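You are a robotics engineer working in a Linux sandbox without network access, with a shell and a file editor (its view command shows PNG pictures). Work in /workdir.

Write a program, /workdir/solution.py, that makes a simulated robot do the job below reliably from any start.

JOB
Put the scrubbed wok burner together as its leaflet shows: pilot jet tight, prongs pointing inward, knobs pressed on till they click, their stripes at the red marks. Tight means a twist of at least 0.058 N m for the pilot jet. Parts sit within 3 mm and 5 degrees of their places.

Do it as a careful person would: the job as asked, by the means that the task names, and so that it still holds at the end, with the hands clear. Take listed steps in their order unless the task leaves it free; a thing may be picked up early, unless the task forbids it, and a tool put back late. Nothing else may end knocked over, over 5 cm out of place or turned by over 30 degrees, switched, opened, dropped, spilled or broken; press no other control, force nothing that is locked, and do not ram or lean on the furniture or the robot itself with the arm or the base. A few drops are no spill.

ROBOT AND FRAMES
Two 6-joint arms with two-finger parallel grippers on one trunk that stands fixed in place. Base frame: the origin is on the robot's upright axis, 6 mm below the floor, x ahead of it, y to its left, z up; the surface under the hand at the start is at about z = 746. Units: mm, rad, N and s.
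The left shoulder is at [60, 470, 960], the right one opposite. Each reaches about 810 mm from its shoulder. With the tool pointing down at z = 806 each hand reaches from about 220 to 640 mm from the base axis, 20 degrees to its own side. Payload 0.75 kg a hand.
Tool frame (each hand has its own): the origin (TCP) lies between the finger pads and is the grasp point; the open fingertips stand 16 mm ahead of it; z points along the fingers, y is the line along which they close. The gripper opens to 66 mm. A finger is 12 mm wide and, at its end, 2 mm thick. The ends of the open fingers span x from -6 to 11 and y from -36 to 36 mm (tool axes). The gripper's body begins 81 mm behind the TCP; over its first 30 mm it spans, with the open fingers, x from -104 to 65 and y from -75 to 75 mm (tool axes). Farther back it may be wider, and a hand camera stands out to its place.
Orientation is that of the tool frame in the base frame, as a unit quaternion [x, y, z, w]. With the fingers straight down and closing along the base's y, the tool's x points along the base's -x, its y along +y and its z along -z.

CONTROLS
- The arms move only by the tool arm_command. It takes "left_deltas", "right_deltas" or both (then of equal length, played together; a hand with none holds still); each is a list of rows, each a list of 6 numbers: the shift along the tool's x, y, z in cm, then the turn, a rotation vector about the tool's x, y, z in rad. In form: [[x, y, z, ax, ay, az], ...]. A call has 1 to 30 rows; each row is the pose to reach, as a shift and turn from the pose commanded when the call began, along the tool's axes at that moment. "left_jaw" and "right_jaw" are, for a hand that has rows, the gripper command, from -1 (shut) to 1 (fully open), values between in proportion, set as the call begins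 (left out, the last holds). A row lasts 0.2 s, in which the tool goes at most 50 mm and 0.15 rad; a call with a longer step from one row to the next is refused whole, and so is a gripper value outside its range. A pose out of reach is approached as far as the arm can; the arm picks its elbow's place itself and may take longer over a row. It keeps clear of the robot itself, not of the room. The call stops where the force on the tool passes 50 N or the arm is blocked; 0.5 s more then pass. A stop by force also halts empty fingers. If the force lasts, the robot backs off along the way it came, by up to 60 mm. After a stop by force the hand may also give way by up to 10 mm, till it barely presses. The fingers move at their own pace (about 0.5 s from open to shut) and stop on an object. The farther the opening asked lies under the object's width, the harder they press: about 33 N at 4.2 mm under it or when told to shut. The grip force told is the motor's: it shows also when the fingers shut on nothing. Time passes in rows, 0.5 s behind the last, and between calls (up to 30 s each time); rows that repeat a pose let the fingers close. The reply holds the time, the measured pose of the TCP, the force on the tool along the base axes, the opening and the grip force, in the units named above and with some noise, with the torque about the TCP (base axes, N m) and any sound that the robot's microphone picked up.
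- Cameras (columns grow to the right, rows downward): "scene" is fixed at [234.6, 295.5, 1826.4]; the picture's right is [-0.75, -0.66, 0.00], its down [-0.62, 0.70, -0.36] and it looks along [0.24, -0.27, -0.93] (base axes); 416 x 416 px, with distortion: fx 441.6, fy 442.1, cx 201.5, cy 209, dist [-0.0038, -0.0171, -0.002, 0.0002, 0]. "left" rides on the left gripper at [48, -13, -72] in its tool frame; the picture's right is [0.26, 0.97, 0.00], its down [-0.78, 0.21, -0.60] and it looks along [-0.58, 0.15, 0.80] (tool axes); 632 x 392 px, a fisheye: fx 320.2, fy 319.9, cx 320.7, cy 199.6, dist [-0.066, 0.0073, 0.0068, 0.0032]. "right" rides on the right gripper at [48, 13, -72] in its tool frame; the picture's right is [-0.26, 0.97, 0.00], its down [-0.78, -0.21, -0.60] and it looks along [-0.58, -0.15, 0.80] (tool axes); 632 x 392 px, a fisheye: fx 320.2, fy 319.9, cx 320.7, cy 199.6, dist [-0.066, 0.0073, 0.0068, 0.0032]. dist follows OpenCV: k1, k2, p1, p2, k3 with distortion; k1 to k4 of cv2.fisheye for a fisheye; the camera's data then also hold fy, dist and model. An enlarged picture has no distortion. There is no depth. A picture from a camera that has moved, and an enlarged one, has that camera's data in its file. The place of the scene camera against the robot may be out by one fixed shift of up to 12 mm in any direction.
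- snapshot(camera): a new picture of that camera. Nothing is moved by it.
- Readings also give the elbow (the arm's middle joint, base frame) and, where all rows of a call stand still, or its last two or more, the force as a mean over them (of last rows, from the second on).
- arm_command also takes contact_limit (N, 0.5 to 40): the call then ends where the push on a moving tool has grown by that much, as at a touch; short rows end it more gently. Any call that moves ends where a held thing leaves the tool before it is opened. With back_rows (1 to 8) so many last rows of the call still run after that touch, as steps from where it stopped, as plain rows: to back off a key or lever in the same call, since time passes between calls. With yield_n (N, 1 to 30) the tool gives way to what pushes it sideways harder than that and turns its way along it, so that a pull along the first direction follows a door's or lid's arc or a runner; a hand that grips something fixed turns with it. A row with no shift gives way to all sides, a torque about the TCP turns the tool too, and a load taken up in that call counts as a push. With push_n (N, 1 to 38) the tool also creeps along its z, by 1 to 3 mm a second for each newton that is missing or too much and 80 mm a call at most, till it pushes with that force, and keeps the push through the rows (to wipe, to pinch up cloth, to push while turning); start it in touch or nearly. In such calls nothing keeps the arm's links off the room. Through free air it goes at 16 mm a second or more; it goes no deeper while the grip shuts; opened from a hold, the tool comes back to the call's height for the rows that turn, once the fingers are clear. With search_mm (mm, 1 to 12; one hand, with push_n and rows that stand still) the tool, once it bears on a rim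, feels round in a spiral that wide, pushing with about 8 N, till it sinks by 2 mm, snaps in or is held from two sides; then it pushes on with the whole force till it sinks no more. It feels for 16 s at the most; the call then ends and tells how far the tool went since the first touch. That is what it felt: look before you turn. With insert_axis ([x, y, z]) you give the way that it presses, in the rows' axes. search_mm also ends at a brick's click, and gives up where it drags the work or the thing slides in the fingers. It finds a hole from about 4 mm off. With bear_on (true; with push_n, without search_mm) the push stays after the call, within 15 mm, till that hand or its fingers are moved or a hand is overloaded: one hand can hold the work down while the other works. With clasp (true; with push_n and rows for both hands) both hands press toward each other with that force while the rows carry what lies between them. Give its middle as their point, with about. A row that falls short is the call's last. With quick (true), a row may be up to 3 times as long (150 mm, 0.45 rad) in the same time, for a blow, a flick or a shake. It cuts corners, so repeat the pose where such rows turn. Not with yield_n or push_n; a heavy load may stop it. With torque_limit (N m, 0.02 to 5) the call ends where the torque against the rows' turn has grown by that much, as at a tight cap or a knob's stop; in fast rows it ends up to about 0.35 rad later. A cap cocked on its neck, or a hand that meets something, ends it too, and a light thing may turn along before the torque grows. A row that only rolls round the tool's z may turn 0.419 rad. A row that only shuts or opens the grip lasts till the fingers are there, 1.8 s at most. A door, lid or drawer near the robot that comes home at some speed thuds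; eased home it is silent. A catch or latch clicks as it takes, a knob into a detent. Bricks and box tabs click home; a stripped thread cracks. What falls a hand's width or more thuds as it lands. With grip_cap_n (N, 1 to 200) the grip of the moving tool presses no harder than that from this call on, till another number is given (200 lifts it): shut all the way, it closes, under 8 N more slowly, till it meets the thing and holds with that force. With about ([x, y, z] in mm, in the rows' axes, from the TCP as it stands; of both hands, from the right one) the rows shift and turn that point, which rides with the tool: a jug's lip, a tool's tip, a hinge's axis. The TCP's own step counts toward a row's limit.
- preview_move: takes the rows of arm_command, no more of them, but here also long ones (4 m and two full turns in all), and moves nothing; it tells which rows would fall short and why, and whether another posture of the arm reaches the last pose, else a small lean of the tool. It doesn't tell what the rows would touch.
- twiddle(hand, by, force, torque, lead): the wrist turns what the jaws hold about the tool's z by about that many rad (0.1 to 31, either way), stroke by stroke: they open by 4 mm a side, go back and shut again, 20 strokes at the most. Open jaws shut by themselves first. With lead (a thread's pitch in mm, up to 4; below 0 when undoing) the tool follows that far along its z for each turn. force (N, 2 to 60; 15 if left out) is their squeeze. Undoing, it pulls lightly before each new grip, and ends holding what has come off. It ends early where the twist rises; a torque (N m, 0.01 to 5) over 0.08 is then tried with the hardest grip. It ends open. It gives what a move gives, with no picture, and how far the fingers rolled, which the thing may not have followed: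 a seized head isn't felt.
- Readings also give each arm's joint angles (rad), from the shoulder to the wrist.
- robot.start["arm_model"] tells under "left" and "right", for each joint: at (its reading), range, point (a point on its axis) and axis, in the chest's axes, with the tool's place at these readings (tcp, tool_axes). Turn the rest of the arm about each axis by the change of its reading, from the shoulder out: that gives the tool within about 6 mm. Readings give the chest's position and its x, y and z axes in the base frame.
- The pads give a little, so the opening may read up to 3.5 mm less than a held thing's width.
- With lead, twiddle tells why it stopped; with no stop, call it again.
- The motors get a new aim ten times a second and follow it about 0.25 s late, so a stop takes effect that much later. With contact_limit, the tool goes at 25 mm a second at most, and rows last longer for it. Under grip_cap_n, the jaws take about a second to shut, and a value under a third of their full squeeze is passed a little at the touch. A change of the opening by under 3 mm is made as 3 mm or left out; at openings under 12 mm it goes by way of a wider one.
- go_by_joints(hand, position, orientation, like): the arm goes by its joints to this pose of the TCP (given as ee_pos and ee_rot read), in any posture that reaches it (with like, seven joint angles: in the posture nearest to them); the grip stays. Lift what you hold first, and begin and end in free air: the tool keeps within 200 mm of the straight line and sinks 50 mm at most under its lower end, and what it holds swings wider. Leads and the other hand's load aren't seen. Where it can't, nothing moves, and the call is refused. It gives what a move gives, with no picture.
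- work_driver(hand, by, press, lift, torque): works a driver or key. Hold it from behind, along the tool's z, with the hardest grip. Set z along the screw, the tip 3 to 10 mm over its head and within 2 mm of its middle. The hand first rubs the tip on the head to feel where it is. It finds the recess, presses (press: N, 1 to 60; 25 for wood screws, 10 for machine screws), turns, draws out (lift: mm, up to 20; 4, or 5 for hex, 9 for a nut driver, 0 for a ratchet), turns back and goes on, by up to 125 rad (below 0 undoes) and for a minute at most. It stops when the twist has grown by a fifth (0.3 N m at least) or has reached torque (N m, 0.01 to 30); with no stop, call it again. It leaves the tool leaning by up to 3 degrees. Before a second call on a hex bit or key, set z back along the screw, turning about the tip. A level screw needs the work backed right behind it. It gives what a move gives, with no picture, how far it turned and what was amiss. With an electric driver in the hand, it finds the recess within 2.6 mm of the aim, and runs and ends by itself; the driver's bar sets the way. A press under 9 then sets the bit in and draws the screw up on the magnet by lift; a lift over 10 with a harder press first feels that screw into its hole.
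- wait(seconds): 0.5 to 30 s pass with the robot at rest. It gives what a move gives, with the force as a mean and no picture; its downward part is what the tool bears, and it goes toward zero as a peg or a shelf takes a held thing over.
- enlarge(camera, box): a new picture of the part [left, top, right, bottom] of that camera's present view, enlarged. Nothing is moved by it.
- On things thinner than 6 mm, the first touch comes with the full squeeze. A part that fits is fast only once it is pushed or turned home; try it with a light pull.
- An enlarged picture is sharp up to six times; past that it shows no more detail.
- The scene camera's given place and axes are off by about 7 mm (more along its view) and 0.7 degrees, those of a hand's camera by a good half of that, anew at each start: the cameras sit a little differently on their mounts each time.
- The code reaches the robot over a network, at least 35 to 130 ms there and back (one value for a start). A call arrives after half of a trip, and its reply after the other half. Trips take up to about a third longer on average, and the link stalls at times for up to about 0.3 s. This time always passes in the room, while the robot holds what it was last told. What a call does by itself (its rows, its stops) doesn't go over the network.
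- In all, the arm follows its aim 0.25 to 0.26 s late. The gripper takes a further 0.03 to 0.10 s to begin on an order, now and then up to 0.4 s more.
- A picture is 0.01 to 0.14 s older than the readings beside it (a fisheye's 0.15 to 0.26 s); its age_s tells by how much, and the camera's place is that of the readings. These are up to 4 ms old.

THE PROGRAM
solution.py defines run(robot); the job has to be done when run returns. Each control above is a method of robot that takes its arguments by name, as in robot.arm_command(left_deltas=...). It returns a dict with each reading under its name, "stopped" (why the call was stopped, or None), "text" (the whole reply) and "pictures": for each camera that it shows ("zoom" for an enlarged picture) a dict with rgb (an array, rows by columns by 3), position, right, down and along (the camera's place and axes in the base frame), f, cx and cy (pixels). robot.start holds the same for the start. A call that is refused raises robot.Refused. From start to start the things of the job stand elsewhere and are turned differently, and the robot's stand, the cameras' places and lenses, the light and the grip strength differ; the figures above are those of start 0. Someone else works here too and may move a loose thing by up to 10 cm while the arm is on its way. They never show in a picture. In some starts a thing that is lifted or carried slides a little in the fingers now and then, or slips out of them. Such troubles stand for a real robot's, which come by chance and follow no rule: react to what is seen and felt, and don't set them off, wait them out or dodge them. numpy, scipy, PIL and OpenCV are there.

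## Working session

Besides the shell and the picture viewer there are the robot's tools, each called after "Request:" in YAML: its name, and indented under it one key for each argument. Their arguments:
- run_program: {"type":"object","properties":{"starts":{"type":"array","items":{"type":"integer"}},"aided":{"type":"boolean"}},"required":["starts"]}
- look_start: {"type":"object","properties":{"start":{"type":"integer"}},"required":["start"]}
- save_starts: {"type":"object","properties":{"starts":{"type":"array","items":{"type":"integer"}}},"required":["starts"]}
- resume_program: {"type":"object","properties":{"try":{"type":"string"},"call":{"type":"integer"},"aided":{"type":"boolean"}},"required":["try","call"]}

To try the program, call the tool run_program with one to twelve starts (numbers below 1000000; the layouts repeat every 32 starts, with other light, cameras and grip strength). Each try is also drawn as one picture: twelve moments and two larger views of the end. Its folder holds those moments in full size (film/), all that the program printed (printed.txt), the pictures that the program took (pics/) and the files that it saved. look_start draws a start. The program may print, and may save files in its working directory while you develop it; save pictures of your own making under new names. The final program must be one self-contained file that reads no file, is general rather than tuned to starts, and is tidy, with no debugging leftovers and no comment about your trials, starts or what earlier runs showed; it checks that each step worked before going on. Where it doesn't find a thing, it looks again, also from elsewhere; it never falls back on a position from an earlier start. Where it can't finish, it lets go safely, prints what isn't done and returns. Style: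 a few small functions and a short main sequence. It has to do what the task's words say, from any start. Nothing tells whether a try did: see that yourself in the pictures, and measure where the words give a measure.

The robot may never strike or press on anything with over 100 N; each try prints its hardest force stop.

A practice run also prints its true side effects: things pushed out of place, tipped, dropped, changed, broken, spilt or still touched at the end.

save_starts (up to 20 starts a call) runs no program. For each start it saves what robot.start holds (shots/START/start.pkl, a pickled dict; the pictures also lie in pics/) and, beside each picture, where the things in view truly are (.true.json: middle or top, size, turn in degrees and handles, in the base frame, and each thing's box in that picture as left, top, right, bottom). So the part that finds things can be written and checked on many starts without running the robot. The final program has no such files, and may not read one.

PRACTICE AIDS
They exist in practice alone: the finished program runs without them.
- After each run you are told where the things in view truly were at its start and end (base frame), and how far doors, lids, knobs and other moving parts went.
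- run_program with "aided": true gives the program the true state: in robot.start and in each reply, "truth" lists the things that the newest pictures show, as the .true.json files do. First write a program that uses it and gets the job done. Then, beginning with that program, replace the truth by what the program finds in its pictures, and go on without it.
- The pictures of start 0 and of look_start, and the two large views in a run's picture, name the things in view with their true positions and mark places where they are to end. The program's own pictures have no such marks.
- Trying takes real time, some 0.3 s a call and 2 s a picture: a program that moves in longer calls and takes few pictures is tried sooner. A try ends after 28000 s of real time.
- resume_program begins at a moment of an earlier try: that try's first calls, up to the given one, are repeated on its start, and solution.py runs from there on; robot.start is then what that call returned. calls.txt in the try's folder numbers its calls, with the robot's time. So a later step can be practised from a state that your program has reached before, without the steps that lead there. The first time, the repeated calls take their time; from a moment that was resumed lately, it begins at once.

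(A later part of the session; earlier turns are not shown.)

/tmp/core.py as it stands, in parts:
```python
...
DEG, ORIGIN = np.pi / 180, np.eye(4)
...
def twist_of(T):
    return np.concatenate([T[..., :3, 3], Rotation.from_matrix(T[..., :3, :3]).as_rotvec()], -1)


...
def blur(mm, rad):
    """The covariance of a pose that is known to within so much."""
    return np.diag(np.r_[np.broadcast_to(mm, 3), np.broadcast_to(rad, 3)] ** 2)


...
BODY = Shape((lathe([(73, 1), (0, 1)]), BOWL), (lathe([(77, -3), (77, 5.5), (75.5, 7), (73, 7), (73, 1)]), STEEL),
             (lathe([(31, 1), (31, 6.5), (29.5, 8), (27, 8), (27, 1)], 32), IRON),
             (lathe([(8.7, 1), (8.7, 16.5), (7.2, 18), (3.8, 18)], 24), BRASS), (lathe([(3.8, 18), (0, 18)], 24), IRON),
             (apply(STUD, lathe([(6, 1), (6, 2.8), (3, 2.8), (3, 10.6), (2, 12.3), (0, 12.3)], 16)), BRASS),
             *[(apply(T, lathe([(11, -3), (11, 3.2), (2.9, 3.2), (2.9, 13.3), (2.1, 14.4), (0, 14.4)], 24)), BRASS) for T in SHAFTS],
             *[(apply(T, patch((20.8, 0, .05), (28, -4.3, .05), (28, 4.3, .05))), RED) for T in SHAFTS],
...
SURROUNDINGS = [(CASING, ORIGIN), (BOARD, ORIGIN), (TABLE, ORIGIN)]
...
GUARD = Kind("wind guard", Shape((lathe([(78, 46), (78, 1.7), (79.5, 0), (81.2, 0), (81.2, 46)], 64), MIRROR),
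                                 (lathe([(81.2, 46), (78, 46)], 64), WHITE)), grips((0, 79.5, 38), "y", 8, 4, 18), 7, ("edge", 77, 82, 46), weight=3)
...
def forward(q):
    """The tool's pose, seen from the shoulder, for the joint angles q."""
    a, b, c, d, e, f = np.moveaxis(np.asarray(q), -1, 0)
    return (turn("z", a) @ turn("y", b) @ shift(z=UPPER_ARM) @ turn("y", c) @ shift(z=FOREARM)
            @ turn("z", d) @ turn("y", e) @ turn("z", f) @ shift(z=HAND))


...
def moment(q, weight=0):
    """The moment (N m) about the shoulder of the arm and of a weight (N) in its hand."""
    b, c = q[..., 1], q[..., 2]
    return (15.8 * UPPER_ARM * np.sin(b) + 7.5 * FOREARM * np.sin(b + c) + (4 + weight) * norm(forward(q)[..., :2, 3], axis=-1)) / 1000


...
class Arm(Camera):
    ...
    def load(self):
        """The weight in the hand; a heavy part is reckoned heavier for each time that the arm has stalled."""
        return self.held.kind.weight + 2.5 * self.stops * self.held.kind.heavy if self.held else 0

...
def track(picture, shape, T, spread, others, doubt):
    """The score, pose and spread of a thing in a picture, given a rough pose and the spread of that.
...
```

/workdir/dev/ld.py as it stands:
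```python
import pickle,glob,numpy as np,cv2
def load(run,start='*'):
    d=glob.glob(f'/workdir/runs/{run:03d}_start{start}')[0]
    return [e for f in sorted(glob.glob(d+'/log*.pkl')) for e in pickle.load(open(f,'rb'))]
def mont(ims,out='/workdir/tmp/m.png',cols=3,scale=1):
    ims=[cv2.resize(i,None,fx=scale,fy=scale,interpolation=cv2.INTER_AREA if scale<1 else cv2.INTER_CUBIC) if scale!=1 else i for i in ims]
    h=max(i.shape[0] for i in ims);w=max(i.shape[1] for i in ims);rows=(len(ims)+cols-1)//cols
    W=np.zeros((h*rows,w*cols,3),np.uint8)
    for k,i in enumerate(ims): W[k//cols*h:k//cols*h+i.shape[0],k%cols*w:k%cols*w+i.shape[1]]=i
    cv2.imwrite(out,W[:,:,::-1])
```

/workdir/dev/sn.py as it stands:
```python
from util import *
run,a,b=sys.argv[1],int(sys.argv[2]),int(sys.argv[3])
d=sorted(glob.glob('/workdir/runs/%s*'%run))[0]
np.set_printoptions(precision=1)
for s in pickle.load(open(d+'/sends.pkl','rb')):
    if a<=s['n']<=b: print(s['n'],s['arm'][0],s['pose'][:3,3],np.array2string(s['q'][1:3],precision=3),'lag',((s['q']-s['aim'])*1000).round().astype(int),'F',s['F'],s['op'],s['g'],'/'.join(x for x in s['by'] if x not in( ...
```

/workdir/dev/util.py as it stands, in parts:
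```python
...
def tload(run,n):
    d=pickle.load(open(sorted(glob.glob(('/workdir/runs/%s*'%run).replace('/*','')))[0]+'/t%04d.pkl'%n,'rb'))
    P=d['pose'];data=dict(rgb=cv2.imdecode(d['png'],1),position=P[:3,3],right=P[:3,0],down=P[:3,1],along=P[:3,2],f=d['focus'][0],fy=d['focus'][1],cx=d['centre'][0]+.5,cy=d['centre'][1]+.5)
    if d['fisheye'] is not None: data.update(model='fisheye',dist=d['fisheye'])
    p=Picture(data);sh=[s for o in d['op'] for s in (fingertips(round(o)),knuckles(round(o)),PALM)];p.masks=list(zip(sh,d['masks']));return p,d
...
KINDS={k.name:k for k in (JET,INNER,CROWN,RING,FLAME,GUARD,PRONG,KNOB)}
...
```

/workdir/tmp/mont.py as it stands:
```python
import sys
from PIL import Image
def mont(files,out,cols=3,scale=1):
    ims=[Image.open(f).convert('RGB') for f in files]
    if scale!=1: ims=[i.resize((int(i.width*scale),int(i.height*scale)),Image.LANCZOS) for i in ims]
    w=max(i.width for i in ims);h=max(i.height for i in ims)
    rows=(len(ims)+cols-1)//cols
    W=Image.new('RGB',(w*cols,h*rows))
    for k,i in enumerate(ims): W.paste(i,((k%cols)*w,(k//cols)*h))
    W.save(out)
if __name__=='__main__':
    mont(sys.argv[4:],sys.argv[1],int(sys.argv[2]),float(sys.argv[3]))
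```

```bash
cd /workdir && python3 dev/br.py 061; grep -h '!! [^N]' runs/061*/log.txt | cut -c1-110; grep -n "STEP" runs/061_start348/log.txt | tr '\n' ' '; grep -A60 "STEP wind guard" runs/061_start348/log.txt | grep -v "KEPT" | sed -E 's/moved \[[^]]*\] //; s/sd \[[^]]*\] ?//; s/ q \[.*//' | cut -c1-120
```

```text
320: |J@61 !!stopped_in_row_11_left_hand_th !was_stopped@73 !!stopped_in_row_1_left_hand_the !was_stopped@108 drag !!stopped_in_row_1_left_hand_the !was_stopped@127 R50u+ T15 |I@279 drag R15u> L25u+ |C@397 R40d> L25u+ |R@466 R35u#> drag R20u>? L20u+ |F@594 R10u> L20u+ |G@666 L10u+ |P@710 L25d=+ |P@761 L45d+ |P@813 L25d=+ |P@864 L0d !the_hand@894?? L100u>? L45u=+ |K@1007 R10u> !!stopped_in_row_4_right_hand_th !was_stopped@1029? R75u=> L5u+* |K@1120 R30u+* |C@1167 |F@1172 |P@1173 |P@1176 |P@1179 |P@1180 end@1181
321: |J@55 R70u+ T14 |I@196 R35u+ |C@244 R35u+ |R@281 R25u+ |F@327 R35u+ |G@363 L25u+ |P@409 L45u=+ |P@471 L10d>+ R45u=+ |P@580 L35d=+ |P@640 L10d+ |K@696 R10u> L10u+* |K@783 R5u--+* |C@855 |F@860 |P@861 |P@866 |P@871 |P@874 end@877
326: |J@59 drag drag R65u+ T15 |I@257 R10u> L35u+ |C@343 R40u> L35u+ |R@428 R25u>? L25u+ |F@526 R10u> L25u+ |G@595 L20u+ |P@643 L45u=+ |P@698 L10d>+ L60d+ |P@816 L30d=+ |P@873 L10d+ |K@930 R10u> L10u--+* |K@1045 R30u+* |C@1089 |F@1092 |P@1093 |P@1098 |P@1101 |P@1104 end@1107
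348: |J@56 drag L95u> drag L60u+ T16 |I@282 R10u> L25u+ |C@365 R40u> L25u+ |R@458 R40u# drag R20u> !!stopped_in_row_13_right_hand_t !was_stopped@514? R10u>? L25u+ |F@607 R10u> L20u+ |G@689 L15u+ |P@738 L30d=+ |P@791 drag L45d+ |P@871 L25d=+ |P@924 L5d+ |K@983 R10u> L5u+* |K@1062 R20u+* |C@1110 |F@1115 |P@1116 |P@1119 |P@1122 |P@1127 end@1130
[72] !! stopped in row 11 (left hand): the held thing left the tool; the commanded pose is now the measured on
[107] !! stopped in row 1 (left hand): the held thing left the tool; the commanded pose is now the measured on
[126] !! stopped in row 1 (left hand): the held thing left the tool; the commanded pose is now the measured on
[1028] !! stopped in row 4 (right hand): the held thing left the tool; the commanded pose is now the measured 
[513] !! stopped in row 13 (right hand): the arm was blocked; the commanded pose is now the measured one ['sto
12:[56] STEP pilot jet 130:[282] STEP inner burner 170:[365] STEP flame crown 212:[458] STEP burner ring 280:[607] STEP flame ring 320:[689] STEP wind guard 348:[738] STEP wok prong 389:[791] STEP wok prong 440:[871] STEP wok prong 478:[924] STEP wok prong 515:[983] STEP gas knob 570:[1062] STEP gas knob 609:[1110] STEP flame crown 615:[1115] STEP flame ring 621:[1116] STEP wok prong 628:[1119] STEP wok prong 634:[1122] STEP wok prong 641:[1127] STEP wok prong [689] STEP wind guard
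[692]   track wind guard 0.79 at [ 88.4 230.7 -45. ] t0.6 truth[ 0.5 -2.6 -0. ] t0
[692]   seated n=0 False [247.1 -45.    0.6   0. ]
[692] pick wind guard left slant 15 up w 4 op 65.9 cost 0.5 last [0. 0. 0.] time 1056.8 real 1294
[695]   track wind guard 0.81 at [ 88.  230.1 -45. ] t0.6 truth[ 0.8 -2.2  0. ] t0
[702]   lower n=5 False F 1.6/1.2 [ 0.   1.  -0.6] [-0.1  0.1 -0.2]
[706]   lower n=1 False F -0.1/1.0 [-1.  -0.3 -7.2] [-0.3  0.3 -0.1]
[711]   lower n=2 False F 0.7/1.6 [-0.6  0.6 -8.3] [-0.2  0.   0. ]
[713]   jaws n=1 0 2.2 32.8
[713] carry wind guard left slant 15 up w 4 op 2.2 cost 0.5 last [0. 0. 0.] time 1081.3 real 1313
[717]   track wind guard 0.66 at [ 85.7 234.2 -29.4] t1.0 truth[ 0.  -2.5  1.4] t2
[720]   lock 0.75 [-0.3  0.9  0.  -0.1  0.  -0.2] 
[720]   track wind guard 0.74 at [-0.5  2.5 59.2] t1.5 truth[-0.4 -1.3  0.8] t2
[722]   lock 0.68 [-0.3  1.3  0.2 -0.1  0.  -0.1] 
[722]   track wind guard 0.70 at [-2.1  1.3 42. ] t0.9 truth[ 0.4 -1.1  1. ] t2
[728]   lower n=5 False F -1.4/-1.7 [-0.4  0.7 -0.7] [ 0.4  0.9 -0. ]
[731]   feel n=3 True F 0.7 [-1.5  0.4 -1. ]
[732]   lower n=1 False F -0.6/-1.7 [-0.9  1.1  0.6] [ 0.6  0.8 -0.1]
[734]   SLID 0.45 [ 0.5  1.1 -0.  -0.  -0.  -0.7]
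[734]   SLID 0.45 [ 0.5  1.1 -0.  -0.   0.  -0.7]
[734]   lock 0.60 [ 0.3  1.2 -0.5  0.   0.  -0.1] 
[734]   track wind guard 0.60 at [ 1.5 -1.3 -1.3] t2.4 truth[-1.4  0.3  1.3] t0
[734]   insert n=13 True [ 0.9 -0.   0.   0. ]
[736]   jaws n=1 12.2 11.8 0.0
[738]   lock 0.66 [ 0.1  1.  -0.4 -0.   0.1 -0.1] 
[738]   track wind guard 0.66 at [-0.8  0.8 -0.6] t1.1 truth[ 0.7 -0.3  0.6] t0
[738]   seated n=0 True [1.9 0.  0.  0. ]
[738] STEP wok prong
[741]   track wok prong 0.93 at [-120.3  163.4  -45. ] t0.2 truth[ 0.5 -1.8 -0.1] t0
[741]   seated n=0 False [212.6 -45.    0.2 134.1]
[741] pick wok prong left slant 30 down w 55 op 65.9 cost 4.9 last [71.4 71.4  0. ] time 1120.7 real 1380
[744]   track wok prong 0.88 at [-120.7  163.6  -45.2] t0.2 truth[ 0.8 -1.7  0.3] t0
[751]   lower n=5 False F 0.7/1.4 [ 0.  -0.2 -1. ] [0.2 0.5 0.4]
[753]   jaws n=1 0 54.8 33.1
[753] carry wok prong left slant 31 down w 55 op 54.8 cost 4.9 last [71.4 71.4  0. ] time 1135.3 real 1392
[755]   track wok prong 0.67 at [-123.1  165.6  -32.4] t1.7 truth[ 0.4 -1.3  0.8] t0
[759]   SLID 0.79 [ 0.2  1.9  0.  -0.  -0.  -0.4]
[759]   lock 0.80 [ 0.1  1.3 -0.1  0.1 -0.2 -0.2] 
[759]   track wok prong 0.78 at [71.3 73.8 59.1] t1.8 truth[ 1.7 -1.2 -0.6] t2
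[761]   SLID 0.69 [-0.8  1.9 -0.  -0.   0.  -0.4]
[761]   lock 0.70 [-0.2  1.3 -0.7  0.  -0.1 -0.3] 
[761]   track wok prong 0.78 at [72.  74.8 45.6] t1.9 truth[ 1.7 -1.4 -0. ] t2
[764]   SLID 0.58 [ 0.8  4.4  0.   0.  -0.  -0.8]
[764]   lock 0.62 [-0.7 -0.9  0.6 -0.1 -0.2 -0. ] 
[764]   track wok prong 0.75 at [70.  71.5 47.6] t2.5 truth[ 2.8  3.5 -2.1] t2
[764]   triangulate n=0 [71.6 75.2 45.5] t2.4 truth[ 1.6 -0.5  0. ] t2
[773]   lower n=7 False F -1.0/-1.5 [-1.  -0.5  0.4] [ 0.3  1.  -0.2]
[776]   feel n=3 True F 0.4 [71.6 71.7 10.7]
[781]   lower n=5 True F 1.9/-1.5 [0.7 0.1 3.7] [0.  0.5 0.4]
[783]   SLID 0.59 [-1.5 -2.4 -0.  -0.   0.   0.1]
[783]   lock 0.64 [ 0.1 -0.  -0.6 -0.1 -0.2  0. ] 
[783]   track wok prong 0.67 at [70.3 72.4  0.7] t1.9 truth[ 2.2 -1.2 -0.5] t1
[784]   SLID 0.63 [ 3.   2.2  0.  -0.  -0.  -0.5]
[784]   lock 0.71 [-0.5 -0.2 -0.  -0.1 -0.3  0.1] 
[784]   track wok prong 0.59 at [68.7 69.2  2.3] t1.7 truth[ 3.8  2.1 -2.1] t1
[784]   triangulate n=0 [70.2 72.4  1. ] t1.6 truth[ 2.5 -1.2 -0.7] t1
[784]   insert n=24 True [1.6 1.  1.6 0.3]
[786]   jaws n=1 64.8 64.8 0.6
[788]   SLID 0.53 [-3.1 -1.8 -0.  -0.   0.   0.4]
[788]   lock 0.57 [ 0.4 -0.1 -0.9 -0.1 -0.1 -0.1] 
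```

```bash
cd /workdir && ls runs/061_start348/pics | grep -c true; sed -n '389,440p' runs/061_start348/log.txt | grep -v "KEPT\|SLID" | sed -E 's/moved \[[^]]*\] //; s/sd \[[^]]*\] ?//; s/ q \[.*//' | cut -c1-120 | head -24; cd dev; python3 sn.py 061_start348 791 815 | cut -c1-170; cd ..; ls runs/061_start348/o0[789]*.jpg | xargs -n1 basename | tr '\n' ' '
```

```text
0
[791] STEP wok prong
[799]   lower n=4 False F 1.6/2.3 [ 0.3 -0.4  0.6] [-0.2  0.1 -0.1]
[801]   jaws n=1 0 21.5 33.4
[803]   drag n=2 [-14.5 -12.3] [-13.4 -11.3] [18.7, 20.7, -8.9]
[805]   jaws n=1 31.5 31.4 0.1
[812]   track wok prong 0.94 at [-115.1  270.2  -45.1] t0.3 truth[-1.7  0.6  0.1] t0
[812]   seated n=0 False [389.2 -45.1   0.3 135.4]
[812] pick wok prong left slant 45 down w 12 op 64.8 cost 10.1 last [ 71.4 -71.4   0. ] time 1210.4 real 1510
[815]   track wok prong 0.74 at [-114.8  270.1  -45.6] t0.0 truth[-2.1  0.6  0.6] t0
[821]   lower n=4 False F 1.1/0.5 [-0.4 -0.1  0. ] [-0.2 -0.3  0. ]
[826]   lower n=2 False F 0.2/-0.2 [  0.4  -0.6 -10.2] [-0.2 -0.5  0.1]
[831]   lower n=2 False F 0.6/0.6 [  0.3  -0.2 -11.4] [-0.4 -0.4 -0.2]
[833]   jaws n=1 0 11.5 33.0
[833] carry wok prong left slant 45 down w 12 op 11.5 cost 10.1 last [ 71.4 -71.4   0. ] time 1237.6 real 1532
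[835]   track wok prong 0.65 at [-115.6  271.7  -31.8] t1.0 truth[-1.6  0.2  0.5] t1
[841]   lock 0.70 [ 0.1 -0.8  0.3 -0.1 -0.  -0. ] 
[841]   track wok prong 0.67 at [ 72.6 -69.1  75.3] t2.0 truth[-0.5  0.6  0.4] t1
[843]   lock 0.51 [-0.5 -1.2  0.3 -0.1  0.  -0. ] 
[843]   track wok prong 0.68 at [ 72.5 -65.2  33.3] t0.8 truth[-0.7  0.5 -0. ] t1
[846]   lock 0.62 [ 0.9 -1.7  2.   0.3 -0.3 -0.2] 
[846]   track wok prong 0.72 at [ 71.3 -63.9  33.2] t0.6 truth[-0.1 -0.1 -0.4] t1
[846]   triangulate n=0 [ 71.4 -63.8  33. ] t0.5 truth[-0.1 -0.2 -0.1] t1
[849]   lower n=1 False F -0.4/-0.6 [-0.   1.1 -4.1] [0.5 0.9 0.1]
[850]   feel n=1 True F -1.1 [ 69.8 -69.4   5.9]
792 r [-75.  -68.9  58.4] [1.073 0.765] lag [ 5  4  6  2  7 -2] F [0.7, 0.4, 1.0] 65.9 0.0 draw_near/travel
793 r [-73.5 -71.2  47.9] [1.09  0.765] lag [ 5  3 20 -5 -2  1] F [-2.3, -2.2, 1.5] 65.9 0.1 draw_near/travel
794 r [-73.3 -71.1  46.5] [1.094 0.761] lag [ 5  7 15 -4 -7  4] F [-3.4, -2.6, 0.7] 40.0 0.1 draw_near/grasp/reach
795 r [-72.6 -72.7  45.2] [1.098 0.758] lag [ 2  9 -3 -2  9  0] F [0.0, 0.5, 2.3] 40.0 0.0 grasp/alight/tare/nudge
796 r [-72.6 -73.   34.9] [1.112 0.764] lag [ 2 12 -4 -5  9  2] F [-2.0, -0.7, 0.9] 40.0 0.1 alight/lower/nudge
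797 r [-71.9 -72.7  30.6] [1.12  0.764] lag [ 2 12 -8 -8 13  4] F [1.0, 1.5, 0.9] 40.0 0.1 alight/lower/nudge
798 r [-72.6 -72.9  27. ] [1.123 0.772] lag [  2  10  -3 -11   8   8] F [0.5, 0.9, 1.0] 40.0 0.1 alight/lower/nudge
799 r [-72.4 -73.   24. ] [1.127 0.773] lag [  2  10  -3 -13   8   9] F [0.4, 1.6, 1.6] 40.0 0.1 alight/lower/nudge
800 r [-72.5 -73.3  22.8] [1.129 0.774] lag [ 0 11 -2  3  8 -6] F [-0.3, 0.2, 1.6] 40.0 0.1 draw_near/grasp/alight/ease
801 r [-73.5 -72.1  22.6] [1.129 0.774] lag [ 3 11 -2  4  7 -4] F [0.2, 0.4, 2.7] 21.5 33.4 draw_near/grasp/jaws
802 r [-83.4 -80.2  23.6] [1.061 0.913] lag [ -3  46 -11   2 -17   1] F [17.0, 17.6, -7.1] 21.5 32.3 draw_near/drag
803 r [-86.8 -83.4  24.9] [1.05  0.924] lag [ -1  44 -13  -4 -27  21] F [18.7, 20.7, -8.9] 21.5 33.5 draw_near/drag/nudge
804 r [-73.2 -72.1  24.7] [1.049 0.927] lag [-3 37  5  6 -9 -2] F [7.0, 7.8, -3.5] 21.5 33.0 draw_near/let_go
805 r [-73.9 -72.9  23.4] [1.05  0.928] lag [-2 38  6  2 -6 -1] F [4.1, 5.6, -1.8] 31.4 0.1 draw_near/let_go/jaws
806 r [-74.5 -73.2  44.9] [1.02  0.907] lag [-1 42 10  1  7 -3] F [0.3, -0.2, -1.9] 31.4 0.0 draw_near/let_go/reach
807 r [-123.   -71.2  136.7] [0.913 0.754] lag [  1  33  29  -1 -17   1] F [1.5, 2.3, -1.7] 31.4 0.1 draw_near/travel
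808 r [-122.6  -71.   139.2] [0.915 0.741] lag [ 5  6 15 -5 -4  1] F [-1.4, -2.2, 0.1] 65.9 0.1 draw_near/travel
810 l [-137.5  223.5  110.1] [0.498 1.517] lag [ 3 50  6  0 -4 -2] F [3.5, -1.8, -0.7] 64.8 0.1 locate/inspect/watch/travel
811 l [-138.2  223.5  110.3] [0.496 1.519] lag [  2  48  22   7 -11  -8] F [-0.1, 0.2, -2.1] 64.8 0.0 locate/inspect/watch/travel
813 l [-86.2 272.5  56.2] [1.188 0.671] lag [  1  26  23  11 -15 -13] F [-6.3, 1.9, 1.2] 64.8 0.0 perform/pick/travel
814 l [-85.7 271.7  56.6] [1.189 0.666] lag [  4  39  18  11 -14  -8] F [-4.7, 0.9, -0.5] 64.8 0.0 perform/pick/travel
o0717.jpg o0720.jpg o0722.jpg o0734.jpg o0738.jpg o0741.jpg o0744.jpg o0755.jpg o0759.jpg o0761.jpg o0764.jpg o0783.jpg o0784.jpg o0788.jpg o0791.jpg o0812.jpg o0815.jpg o0835.jpg o0841.jpg o0843.jpg o0846.jpg o0858.jpg o0859.jpg o0868.jpg o0871.jpg o0874.jpg o0877.jpg o0888.jpg o0893.jpg o0895.jpg o0898.jpg o0914.jpg o0915.jpg o0919.jpg o0924.jpg o0927.jpg o0930.jpg o0945.jpg o0950.jpg o0952.jpg o0955.jpg o0971.jpg o0974.jpg o0978.jpg o0983.jpg o0986.jpg o0989.jpg 
```

```bash
cd /workdir/dev && cat > g2.py <<'E'
"""fit the guard (or other kind) in later pictures of a run"""
from util import *
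run,a,b=sys.argv[1],int(sys.argv[2]),int(sys.argv[3])
for f in sorted(glob.glob(f'/workdir/runs/{run}/t[0-9]*.pkl')):
    n=int(f[-8:-4])
    if a<=n<=b:
        p,d=tload(run+'/',n)
        if norm(d['result'][1][:2,3])>150: continue
        oth=[(BODY,ORIGIN),*SURROUNDINGS,*[(KINDS[k].shape,T) for k,T in d['others'] if k!='wind guard']]+[(KINDS[d['kind']].shape,d['result'][1])]*(d['kind']!='wind guard')
        s,T,_=track(p,GUARD.shape,ORIGIN,blur(3,.04),oth,blur(.3,.004));print(n,'%.2f'%s,T[:3,3],twist_of(T)[3:5]*57.3)
E
python3 g2.py 061_start348 734 1130
```

```text
734 0.60 [ 2.63 -1.85 -2.45] [-2.19 -1.24]
738 0.65 [-0.84  1.45 -0.19] [-0.46 -0.53]
759 0.85 [ 0.05  0.95 -1.12] [-0.19  0.16]
761 0.84 [ 0.04  1.14 -1.3 ] [-0.37 -0.47]
764 0.76 [-1.39 -0.26  0.22] [0.07 0.14]
783 0.66 [ 0.07  0.6  -0.78] [0.09 0.2 ]
784 0.75 [-1.19  1.01  0.56] [ 0.7  -0.27]
788 0.74 [-0.02  0.66 -0.92] [0.04 0.12]
791 0.74 [-0.22  0.58 -1.38] [-0.69 -0.26]
841 0.58 [-0.23  0.28 -0.13] [0.19 0.08]
843 0.83 [ 3.4  -0.17 -1.78] [ 1.22 -0.09]
846 0.79 [ 0.89  1.26 -0.07] [-0.09 -0.62]
858 0.74 [ 1.77 -1.39 -0.19] [ 0.27 -0.35]
859 0.58 [ 0.69 -1.03 -0.41] [-0.64  0.36]
868 0.80 [ 4.88 -3.01  2.8 ] [1.31 1.12]
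871 0.56 [5.71 0.8  2.08] [1.41 2.06]
893 0.66 [ 4.55 -2.34  2.69] [1.16 2.75]
895 0.63 [ 4.87 -0.37  2.14] [1.7  2.05]
898 0.77 [5.87 1.42 1.89] [1.43 1.96]
914 0.49 [ 4.69 -1.05  4.19] [0.63 1.61]
915 0.68 [5.06 0.97 2.36] [1.41 2.19]
919 0.55 [ 4.88 -2.02  3.19] [0.72 1.94]
924 0.63 [ 4.74 -2.32  4.41] [1.23 2.01]
950 0.78 [ 4.96 -1.73  3.66] [0.88 2.12]
952 0.72 [ 5.2  -1.61  3.66] [0.63 2.27]
955 0.75 [ 5.67 -0.73  2.49] [1.35 2.06]
971 0.83 [ 5.41 -3.16  2.8 ] [0.48 1.71]
974 0.73 [ 5.37 -1.39  3.89] [1.25 1.8 ]
978 0.74 [ 4.98 -2.64  3.27] [0.63 1.8 ]
983 0.73 [ 3.   -0.64  4.22] [1.87 2.56]
1043 0.66 [ 4.68 -1.48  1.52] [2.36 2.36]
1045 0.68 [ 4.57 -2.53  1.28] [2.06 2.53]
1052 0.54 [ 2.18  3.71 -1.41] [4.07 5.63]
1062 0.60 [ 2.41  3.1  -1.83] [4.99 5.26]
1087 0.68 [ 4.49 -1.6   3.19] [0.84 2.16]
1089 0.65 [ 3.4  -3.09  0.87] [0.04 3.58]
1100 0.64 [ 2.63 -2.45 -2.36] [0.24 5.23]
1110 0.77 [ 4.53 -1.25  0.53] [0.54 3.01]
1115 0.74 [ 4.48 -2.32  3.24] [0.7  2.34]
1116 0.73 [ 4.44 -2.34  3.25] [0.77 2.37]
1119 0.68 [ 4.06 -0.61  3.1 ] [2.01 1.96]
1122 0.66 [4.62 0.49 2.46] [1.71 2.1 ]
1127 0.68 [ 4.15 -2.56  4.21] [1.57 2.25]
1130 0.75 [ 3.75 -1.98  3.01] [0.95 2.04]
```

```bash
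cd /workdir/dev; python3 sn.py 061_start348 814 870 | cut -c1-150; python3 ../tmp/mont.py ../tmp/m.png 3 0.7 ../runs/061_start348/o0846.jpg ../runs/061_start348/o0859.jpg ../runs/061_start348/o0871.jpg
```

```text
814 l [-85.7 271.7  56.6] [1.189 0.666] lag [  4  39  18  11 -14  -8] F [-4.7, 0.9, -0.5] 64.8 0.0 perform/pick/travel
816 l [-87.4 271.4  49.7] [1.208 0.663] lag [  2  25  22  11 -18  -5] F [-4.5, 1.4, -0.1] 29.6 0.0 pick/grasp/reach
817 l [-87.8 271.5  48. ] [1.208 0.668] lag [  2  24  13  11 -15  -6] F [1.9, 0.7, 0.5] 29.6 0.0 grasp/alight/tare/nudge
818 l [-87.7 270.2  39. ] [1.224 0.667] lag [ 2 30 10  8 -7 -9] F [-2.7, 0.2, 0.7] 29.6 0.1 alight/lower/nudge
819 l [-86.1 270.1  34.7] [1.23  0.666] lag [  2  28   9   3  -6 -12] F [0.0, -0.2, 1.2] 29.6 0.0 alight/lower/nudge
820 l [-85.8 270.4  30.1] [1.234 0.67 ] lag [  2  26  13   7 -13  -5] F [1.6, -0.9, 0.6] 29.6 0.1 alight/lower/nudge
821 l [-86.8 270.   28.1] [1.234 0.679] lag [  2  22  21  12 -19   0] F [0.9, -0.4, 1.1] 29.6 0.1 alight/lower/nudge
822 l [-88.2 269.7  25.3] [1.24 0.68] lag [  2  30  15   7 -16  -6] F [-4.0, 0.2, 1.5] 29.6 0.0 pick/grasp/alight/ease
823 l [-89.1 270.8  26.2] [1.239 0.682] lag [  2  51  33  -1 -25  -5] F [1.6, -0.5, -1.9] 29.6 0.2 pick/grasp/reach
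824 l [-89.5 272.2  23. ] [1.251 0.674] lag [  3  32  10   3 -10 -11] F [-4.1, 0.2, -0.2] 29.6 0.1 grasp/alight/tare/nudge
825 l [-87.4 270.7  20.2] [1.25  0.677] lag [  2  30  14  12  -7 -13] F [-2.4, 0.5, 1.1] 29.6 0.0 alight/lower/nudge
826 l [-86.1 269.4  18.9] [1.251 0.676] lag [  1  31  12  12  -9 -12] F [-0.6, 0.7, 0.2] 29.6 0.1 alight/lower/nudge
827 l [-86.1 269.5  18.9] [1.25  0.677] lag [  3  31  11   2 -11 -10] F [-0.9, 0.7, 1.0] 29.6 0.0 pick/grasp/alight/ease
828 l [-88.4 270.8  26.7] [1.24  0.678] lag [  2  52  28   6 -23  -3] F [2.3, -0.2, -1.7] 29.6 0.0 pick/grasp/reach
829 l [-89.6 271.4  23.9] [1.249 0.675] lag [  3  29  11   6 -10  -7] F [-3.8, 1.4, 0.6] 29.6 0.0 grasp/alight/tare/nudge
830 l [-87.6 270.4  20. ] [1.252 0.675] lag [  2  32  12   7  -5 -16] F [-3.0, 1.1, 1.0] 29.6 0.1 alight/lower/nudge
831 l [-86.1 269.8  18.7] [1.252 0.674] lag [ 2 33 10  6 -6 -8] F [-0.5, 0.7, 0.6] 29.6 0.0 alight/lower/nudge
832 l [-86.3 269.7  17.8] [1.253 0.676] lag [  3  30  13   4 -12  -6] F [-4.0, 1.5, 0.6] 29.6 0.1 pick/grasp/alight/ease
833 l [-86.5 269.9  17.8] [1.252 0.678] lag [  3  29  15   4 -13  -6] F [-4.2, 0.5, 0.8] 11.5 33.0 pick/grasp/jaws
834 l [-88.5 271.1  31.6] [1.233 0.676] lag [  1  66  17  11 -15   0] F [2.8, -1.3, -4.0] 11.5 33.3 carry/lift/reach
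836 r [-347.9 -532.9  219.1] [-0.346  2.042] lag [ 1 16 -6 -1 -2 -3] F [2.7, 0.0, -0.3] 65.9 0.0 carry/travel/park/travel
837 r [-348.4 -533.1  218. ] [-0.347  2.047] lag [-3 15 -1  3  1 -2] F [1.9, -0.9, -0.2] 65.9 0.0 carry/travel/park/travel
839 l [ 46.3 -50.1 186.9] [1.175 0.278] lag [  1  19  54   4 -19   0] F [-0.2, -0.9, -1.0] 11.5 33.2 perform/carry/travel
840 l [ 51.2 -47.9 137.8] [1.158 0.484] lag [ 1 35 23  0 -4  2] F [2.1, -1.8, -0.7] 11.5 32.6 perform/carry/travel
842 l [ 51.4 -45.7  96.5] [1.207 0.512] lag [ 7 33 21  3 -4 -3] F [1.9, -0.6, -2.2] 11.5 33.2 perform/carry/reach
844 r [ -14.6 -206.2  153.7] [0.983 0.631] lag [  4   9   9 -13  10   9] F [-4.5, -1.9, -0.1] 65.9 0.0 gauge/sight/watch/travel
845 r [ -12.3 -207.9  150.8] [0.986 0.638] lag [ 3 42  2 -6 -2  5] F [8.2, 2.6, 0.3] 65.9 0.0 gauge/sight/watch/travel
847 l [ 50.7 -48.5  78. ] [1.226 0.544] lag [ 5 32 17  3 -5 -5] F [1.1, -0.9, -1.7] 11.5 32.9 <genexpr>/insert/reach
848 l [ 50.7 -48.7  77.6] [1.224 0.549] lag [  5  30  22   6 -11  -7] F [1.6, -1.7, -0.6] 11.5 32.8 insert/tare/nudge
849 l [ 50.  -49.8  77.5] [1.227 0.545] lag [  5  32  18   9  -3 -10] F [-2.7, 2.1, -0.4] 11.5 33.4 insert/lower/nudge
850 l [ 50.  -50.2  69.1] [1.243 0.537] lag [  1  44   6  10   2 -11] F [-5.0, 3.9, -1.7] 11.5 32.8 insert/feel/nudge
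851 l [ 49.9 -50.1  68.4] [1.244 0.539] lag [ 1 41  7  6  6 -5] F [-1.3, 0.5, -1.9] 11.5 32.7 insert/lower/nudge
852 l [ 49.9 -50.2  65.5] [1.248 0.54 ] lag [  0  41   6  12   7 -13] F [-0.6, 0.6, -1.2] 11.5 32.9 insert/lower/nudge
853 l [ 50.3 -50.4  63.2] [1.252 0.541] lag [  1  41   4  13   6 -13] F [-0.6, 0.0, -0.5] 11.5 32.4 insert/lower/nudge
854 l [ 50.7 -50.8  62.7] [1.255 0.538] lag [  0  40   0  17   8 -18] F [-0.9, 0.9, -0.7] 11.5 32.8 insert/lower/nudge
855 l [ 51.1 -51.1  62.8] [1.255 0.541] lag [  1  37   1  11   5 -13] F [-2.0, 1.2, 1.8] 11.5 33.3 insert/lower/nudge
856 l [ 51.6 -51.1  62.9] [1.253 0.547] lag [  1  31   6  14  -1 -17] F [-1.5, -0.5, 2.4] 11.5 33.3 insert/lower/nudge
857 l [ 51.9 -51.5  63. ] [1.258 0.535] lag [ 5 35  9  6  1 -8] F [-8.6, 6.9, 1.6] 11.5 32.6 carry/<genexpr>/insert/ease
860 l [ 52.2 -50.3  62.7] [1.25  0.561] lag [ 4 71  4  4  4 -3] F [5.8, -3.9, -2.8] 11.5 32.6 deliver/perform/settle/nudge
861 l [ 52.2 -50.3  62.9] [1.25  0.562] lag [ 4 35  4  6  5 -7] F [-3.3, 3.0, 3.0] 11.5 33.5 settle/alight/tare/nudge
862 l [ 52.4 -50.4  62.8] [1.249 0.564] lag [ 4 32  5  2  5 -4] F [-5.8, 4.8, 3.2] 11.5 32.9 alight/lower/nudge
863 l [ 52.8 -51.2  62.6] [1.251 0.565] lag [  3  29   5  10   0 -14] F [-6.1, 3.7, 8.4] 11.5 32.5 alight/lower/nudge
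864 l [ 52.9 -51.2  62.4] [1.251 0.566] lag [ 4 35  5  3  4 -6] F [-6.3, 5.7, 9.2] 11.5 32.4 deliver/perform/settle/alight/ease
865 l [ 53.3 -51.4  62.5] [1.253 0.561] lag [ -3   9  -3   8   6 -11] F [-18.8, 13.7, 17.0] 11.5 33.2 deliver/perform/let_go
866 l [ 52.9 -52.2  57.4] [1.263 0.558] lag [-4 19 -6  3  0 -7] F [-4.6, 2.1, 8.5] 21.5 0.1 deliver/perform/let_go/jaws
867 l [ 53.7 -50.4  85.6] [1.242 0.489] lag [ -1  80  -7   8   9 -11] F [2.5, -1.3, -1.7] 21.5 0.0 deliver/perform/let_go/reach
869 r [  -6.8 -151.6  117.7] [0.991 0.74 ] lag [ 1 45 -3  5  9 -8] F [5.6, 3.2, -0.3] 65.9 0.1 locate/inspect/watch/travel
870 r [  -4.6 -154.1  117. ] [0.992 0.74 ] lag [ 2 46 -3  2  6 -6] F [7.6, 4.6, -0.4] 65.9 0.1 locate/inspect/watch/travel
```

View /workdir/tmp/m.png

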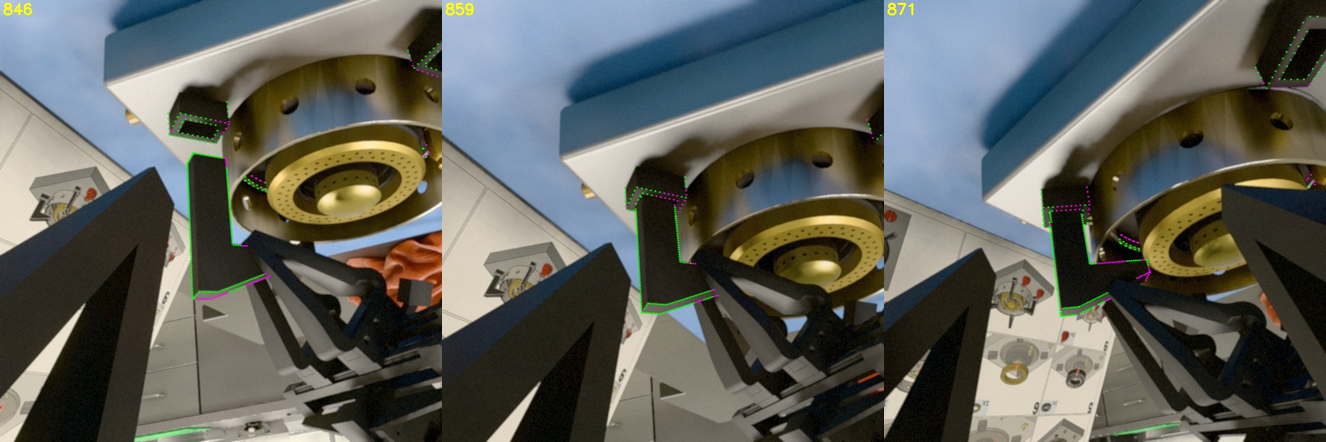

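```bash
cd /workdir/dev; cat > g3.py <<'E'
from util import *
np.set_printoptions(precision=0)
rows=[]
for d in sorted(glob.glob('/workdir/runs/0[56]*/sends.pkl')+glob.glob('/workdir/runs/045*/sends.pkl')):
    S=pickle.load(open(d,'rb'))
    for arm in('left','right'):
        X=[s for s in S if s['arm']==arm and s['load']==0 and 'travel' in s['by'] and s['q'][1]>.5]
        C=[s for s in S if s['arm']==arm and 'calibrate' in s['by']]
        if len(X)<20 or len(C)<5: continue
        r=lambda L:np.array([s['q']-s['aim']+s['lead'] for s in L])*1000
        R=r(X);m=np.array([moment(s['q']) for s in X]);c=np.polyfit(m-8,R[:,1],1)
        rows.append((np.median(R,0),R.std(0),np.median(r(C),0),c,d[14:-10],arm[0]))
rows.sort(key=lambda r:r[0][1])
for r in rows[:4]+rows[len(rows)//2-2:len(rows)//2+2]+rows[-14:]: print(r[4],r[5],'med',r[0],'sd',r[1],'cal',r[2],'slope %.1f at8 %.1f'%tuple(r[3]))
M=np.array([r[0] for r in rows]);C=np.array([r[2] for r in rows]);np.set_printoptions(precision=1)
print(len(rows),'mean',M.mean(0),'sd between',M.std(0),'sd within',np.mean([r[1] for r in rows],0),'sd med-cal',(M-C).std(0),(M-C).mean(0))
print(np.percentile(M,[0,5,25,50,75,95,100],axis=0))
E
python3 g3.py
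```

```text
051_start23 l med [-3. -8.  4.  1. -0. -1.] sd [3. 4. 7. 3. 4. 4.] cal [-2.  3. -2.  2.  3. -2.] slope -0.3 at8 -8.0
051_start9 r med [-0. -7.  8. -1. -3.  0.] sd [ 5. 11. 16.  5.  7.  7.] cal [ 1. -1.  1. -1.  1.  0.] slope 0.8 at8 -10.0
054_start200 l med [-3. -6.  7.  6. -2.  1.] sd [ 3.  6. 11.  5.  6.  3.] cal [-2. -0.  5.  2. -2. -2.] slope 7.6 at8 -11.5
057_start250 l med [-2. -6. 10.  1. -6. -1.] sd [3. 4. 8. 3. 6. 3.] cal [-1.  1. -4.  1.  3. -0.] slope -3.9 at8 -5.5
054_start207 l med [-1. -1.  1.  0. -1.  1.] sd [3. 3. 5. 4. 4. 4.] cal [-1.  2. -1.  3.  1. -1.] slope 1.0 at8 -0.9
058_start263 l med [-2. -1. -1.  1.  0. -1.] sd [3. 6. 9. 4. 6. 5.] cal [-0.  2. -4.  2. -0.  0.] slope 1.3 at8 -1.5
054_start208 r med [-0. -1. -1. -0.  1. -1.] sd [2. 3. 5. 4. 6. 4.] cal [ 3.  2.  1. -2.  0.  2.] slope 0.7 at8 -1.2
053_start148 l med [ 0. -1. -1.  1. -0. -1.] sd [3. 4. 7. 4. 6. 4.] cal [-2.  2.  1.  4. -3. -4.] slope 1.7 at8 -0.2
045_start43 l med [-5.  2.  8. -4. -7.  1.] sd [ 3.  7. 17.  5. 10.  6.] cal [-2.  3. -5.  2.  1. -0.] slope 0.8 at8 2.2
045_start46 l med [-1.  2. -4. -0.  2. -0.] sd [ 3.  7. 13.  3.  8.  4.] cal [-1. -1.  2.  1. -2.  0.] slope 0.7 at8 2.3
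051_start24 l med [-1.  3. -4.  2.  0.  0.] sd [4. 6. 9. 3. 6. 5.] cal [ -4.   1.  -1.   6.   4. -10.] slope 1.0 at8 3.3
058_start27 r med [-1.  3. -2. -0.  0. -1.] sd [2. 4. 6. 8. 5. 8.] cal [ 1. -2.  2. -2. -2. -3.] slope 1.5 at8 2.7
052_start110 l med [ 0.  3. -3.  0.  2.  1.] sd [3. 5. 7. 4. 6. 5.] cal [-1.  1. -0.  3. -0.  0.] slope 0.6 at8 3.4
045_start47 l med [-1.  4. -7. -1.  1.  1.] sd [2. 5. 9. 3. 6. 4.] cal [-2.  1.  3.  0. -4. -0.] slope 1.2 at8 4.3
058_start258 r med [ 1.  5. -6. -1.  2.  2.] sd [3. 4. 6. 4. 5. 5.] cal [ 2.  1.  4. -2. -4.  0.] slope 0.7 at8 3.9
052_start61 l med [-0.  5. -9.  5.  1.  2.] sd [2. 4. 7. 4. 5. 4.] cal [-1. -0.  4.  1. -2. -3.] slope 0.4 at8 5.6
061_start320 r med [ 1.  7. -7. -4.  1. -2.] sd [ 3.  6. 12.  4.  7.  6.] cal [-0.  1. -2. -4.  1.  2.] slope 2.0 at8 7.4
051_start66 r med [ -2.   9. -13.   2.   6.  -2.] sd [ 3.  8. 12.  7.  8.  7.] cal [ 1.  1.  3. -4. -2.  1.] slope 0.3 at8 7.9
061_start348 l med [ 1. 12. -1.  1. -2. -2.] sd [ 4. 11.  9.  7.  6.  6.] cal [-1. -4.  6.  2. -2.  2.] slope -1.0 at8 12.6
054_start202 l med [-1. 17.  0.  3. -2. -4.] sd [ 3. 12. 10. 10.  6.  8.] cal [-0.  3. -2.  1. -0.  1.] slope -1.4 at8 15.2
052_start27 r med [ 1. 17. -2. -1.  2.  3.] sd [ 2. 14.  7.  7.  6.  7.] cal [ 1.  2. -1. -2.  2.  1.] slope -2.5 at8 14.1
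058_start61 l med [-1. 21. -3. -0.  2. -6.] sd [ 3. 12.  8.  9.  6.  7.] cal [-1. -1.  3.  4. -4. -2.] slope -0.3 at8 16.4
143 mean [-0.3 -0.4  0.8  0.  -0.9 -0.3] sd between [1.4 3.8 4.6 1.6 2.7 1.5] sd within [2.9 5.2 8.7 4.1 5.6 4.5] sd med-cal [1.7 4.3 5.6 2.6 3.4 2.5] [-0.3 -1.5  0.3 -0.1 -0.8 -0.1]
[[ -8.4  -8.1 -12.6  -5.6 -10.3  -7. ]
 [ -2.5  -5.   -6.1  -2.1  -6.2  -2.4]
 [ -0.7  -2.2  -1.4  -0.8  -2.1  -1. ]
 [ -0.2  -0.6   0.5  -0.1  -0.6  -0.1]
 [  0.5   0.6   2.9   0.7   0.4   0.6]
 [  1.5   4.5   8.7   2.4   2.7   1.9]
 [  4.4  20.5  20.7   5.8   9.3   3.4]]
```

```bash
cd /workdir/dev; cat > g4.py <<'E'
from util import *
np.set_printoptions(precision=0)
for run,arm in (('061_start348','left'),('058_start61','left'),('054_start202','left'),('052_start27','right'),('051_start66','right'),('061_start320','right'),('045_start43','left'),('051_start9','right')):
    S=[s for s in pickle.load(open(f'/workdir/runs/{run}/sends.pkl','rb')) if s['arm']==arm]
    X=[s for s in S if 'travel' in s['by'] or 'calibrate' in s['by']]
    e=np.array([(forward(s['q'])-forward(s['aim']-s['lead']))[:3,3] for s in X]);m=norm(e,axis=1)
    print(run,' '.join('%d:%d'%(s['n'],v) for s,v in list(zip(X,m))[1::2]))
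E
python3 g4.py
```

```text
061_start348 25:2 31:1 37:0 57:3 71:1 74:2 81:2 96:1 110:2 132:2 135:2 138:0 154:1 174:0 283:2 321:2 342:2 397:2 419:4 441:4 568:16 589:17 655:17 674:17 690:11 693:14 718:10 739:11 742:13 757:18 789:15 810:10 813:11 839:15 872:7 875:13 891:16 920:4 925:7 928:9 948:14 981:14 1001:5 1021:9 1024:11 1041:13 1083:6 1113:18 1117:14 1123:5 1128:14 1131:5
058_start61 25:2 31:1 37:1 57:4 60:1 111:1 137:1 195:1 236:5 249:4 277:1 317:0 331:3 432:2 453:12 473:13 528:13 547:13 562:8 565:8 579:47 628:6 631:7 646:13 684:13 687:6 690:8 705:16 735:13 738:6 741:6 758:15 788:12 791:6 794:5 808:13 848:10 869:4 890:13 909:11 971:10 974:10 997:11 1019:13 1022:3 1027:15 1050:11 1053:12 1056:6 1059:13 1062:14 1065:4
054_start202 25:1 31:1 37:2 96:3 204:2 219:6 244:1 284:1 287:1 296:2 312:5 339:2 441:16 476:12 532:15 574:15 588:12 591:11 606:11 630:8 633:10 659:13 686:15 689:8 692:8 707:14 740:11 743:9 746:8 760:16 792:10 795:9 798:7 812:13 853:11 875:4 896:14 921:12 1003:12 1028:16 1063:13 1067:14 1070:15 1076:13 1079:11 1082:4
052_start27 43:1 49:2 55:1 77:1 94:1 97:0 100:0 115:1 129:0 132:1 147:1 165:3 268:0 271:0 287:2 313:2 316:1 319:3 340:6 358:3 361:2 382:1 385:0 411:6 429:1 432:0 458:4 526:10 529:8 543:16 583:12 603:10 622:16 635:14 662:12 665:13 679:18 709:16 730:4 737:11 764:12 767:17 790:15 822:14 825:13 838:16 878:15 904:12 926:11 936:17 949:14 977:13 980:3 985:13 1012:13 1040:14 1068:3 1075:12 1106:12 1109:8 1112:9 1126:14 1146:6 1149:6 1165:13 1187:15 1191:15 1194:14 1197:14 1203:3
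051_start66 45:1 51:2 57:2 59:3 62:3 87:3 100:1 142:3 246:2 249:1 264:2 292:2 295:3 298:1 312:4 329:1 332:0 350:4 369:0 372:2 396:4 430:3 503:2 521:4 554:3 604:1 611:3 618:2 635:5 668:3 671:4 686:3 689:4 713:2 716:2 731:2 734:2 770:3 831:3 852:1 859:2 866:3 884:10 920:5 941:5 948:1 973:5 991:2 994:4 1001:4 1024:4 1027:4 1034:3 1051:2 1054:2 1061:1 1085:4 1088:4 1095:3 1122:4 1125:2 1132:2 1155:4 1158:1 1165:4 1187:4 1195:5 1218:4 1221:4 1228:3 1257:3 1281:6 1304:1 1311:3 1316:5 1319:4 1335:2 1344:0 1347:0 1391:2 1394:4 1411:2 1426:1 1429:3 1442:1 1466:3 1470:0 1473:1 1481:0 1486:2
061_start320 48:1 54:1 60:4 134:0 137:1 154:2 157:4 174:2 299:5 302:1 326:4 340:3 343:2 388:6 399:4 415:3 429:2 432:4 467:2 470:6 488:2 491:2 524:1 538:2 595:3 598:3 619:7 632:4 735:1 785:5 832:4 839:2 888:6 892:2 896:5 952:3 955:3 978:6 996:4 1003:3 1008:2 1011:2 1027:2 1036:5 1039:0 1057:1 1073:3 1076:1 1121:2 1124:2 1143:1 1168:1 1184:2
045_start43 26:1 32:1 38:2 57:4 73:1 95:3 271:2 320:13 451:8 454:8 480:5 503:4 506:6 527:7 581:6 584:5 587:4 607:7 643:6 646:2 675:12 713:3 716:4 744:6 774:4 781:8 784:4 823:9 826:3 852:6 855:5 871:6 903:6 923:5 1017:9 1020:5 1025:8 1031:3
051_start9 42:0 48:2 54:4 81:2 84:1 100:1 118:1 229:8 234:1 249:2 264:2 267:3 286:4 289:1 317:2 324:2 329:4 332:3 367:2 381:6 395:0 398:1 438:1 441:2 471:6 485:1 488:3 539:2 542:1 567:1 606:2 661:6 713:5 734:5 741:1 748:9 772:2 811:2 871:7 899:5 920:2 925:7 951:6 958:3 963:5 966:5 982:5 998:4 1001:3 1040:9 1043:6 1062:5 1097:3 1105:11 1111:2 1116:8 1121:2
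```

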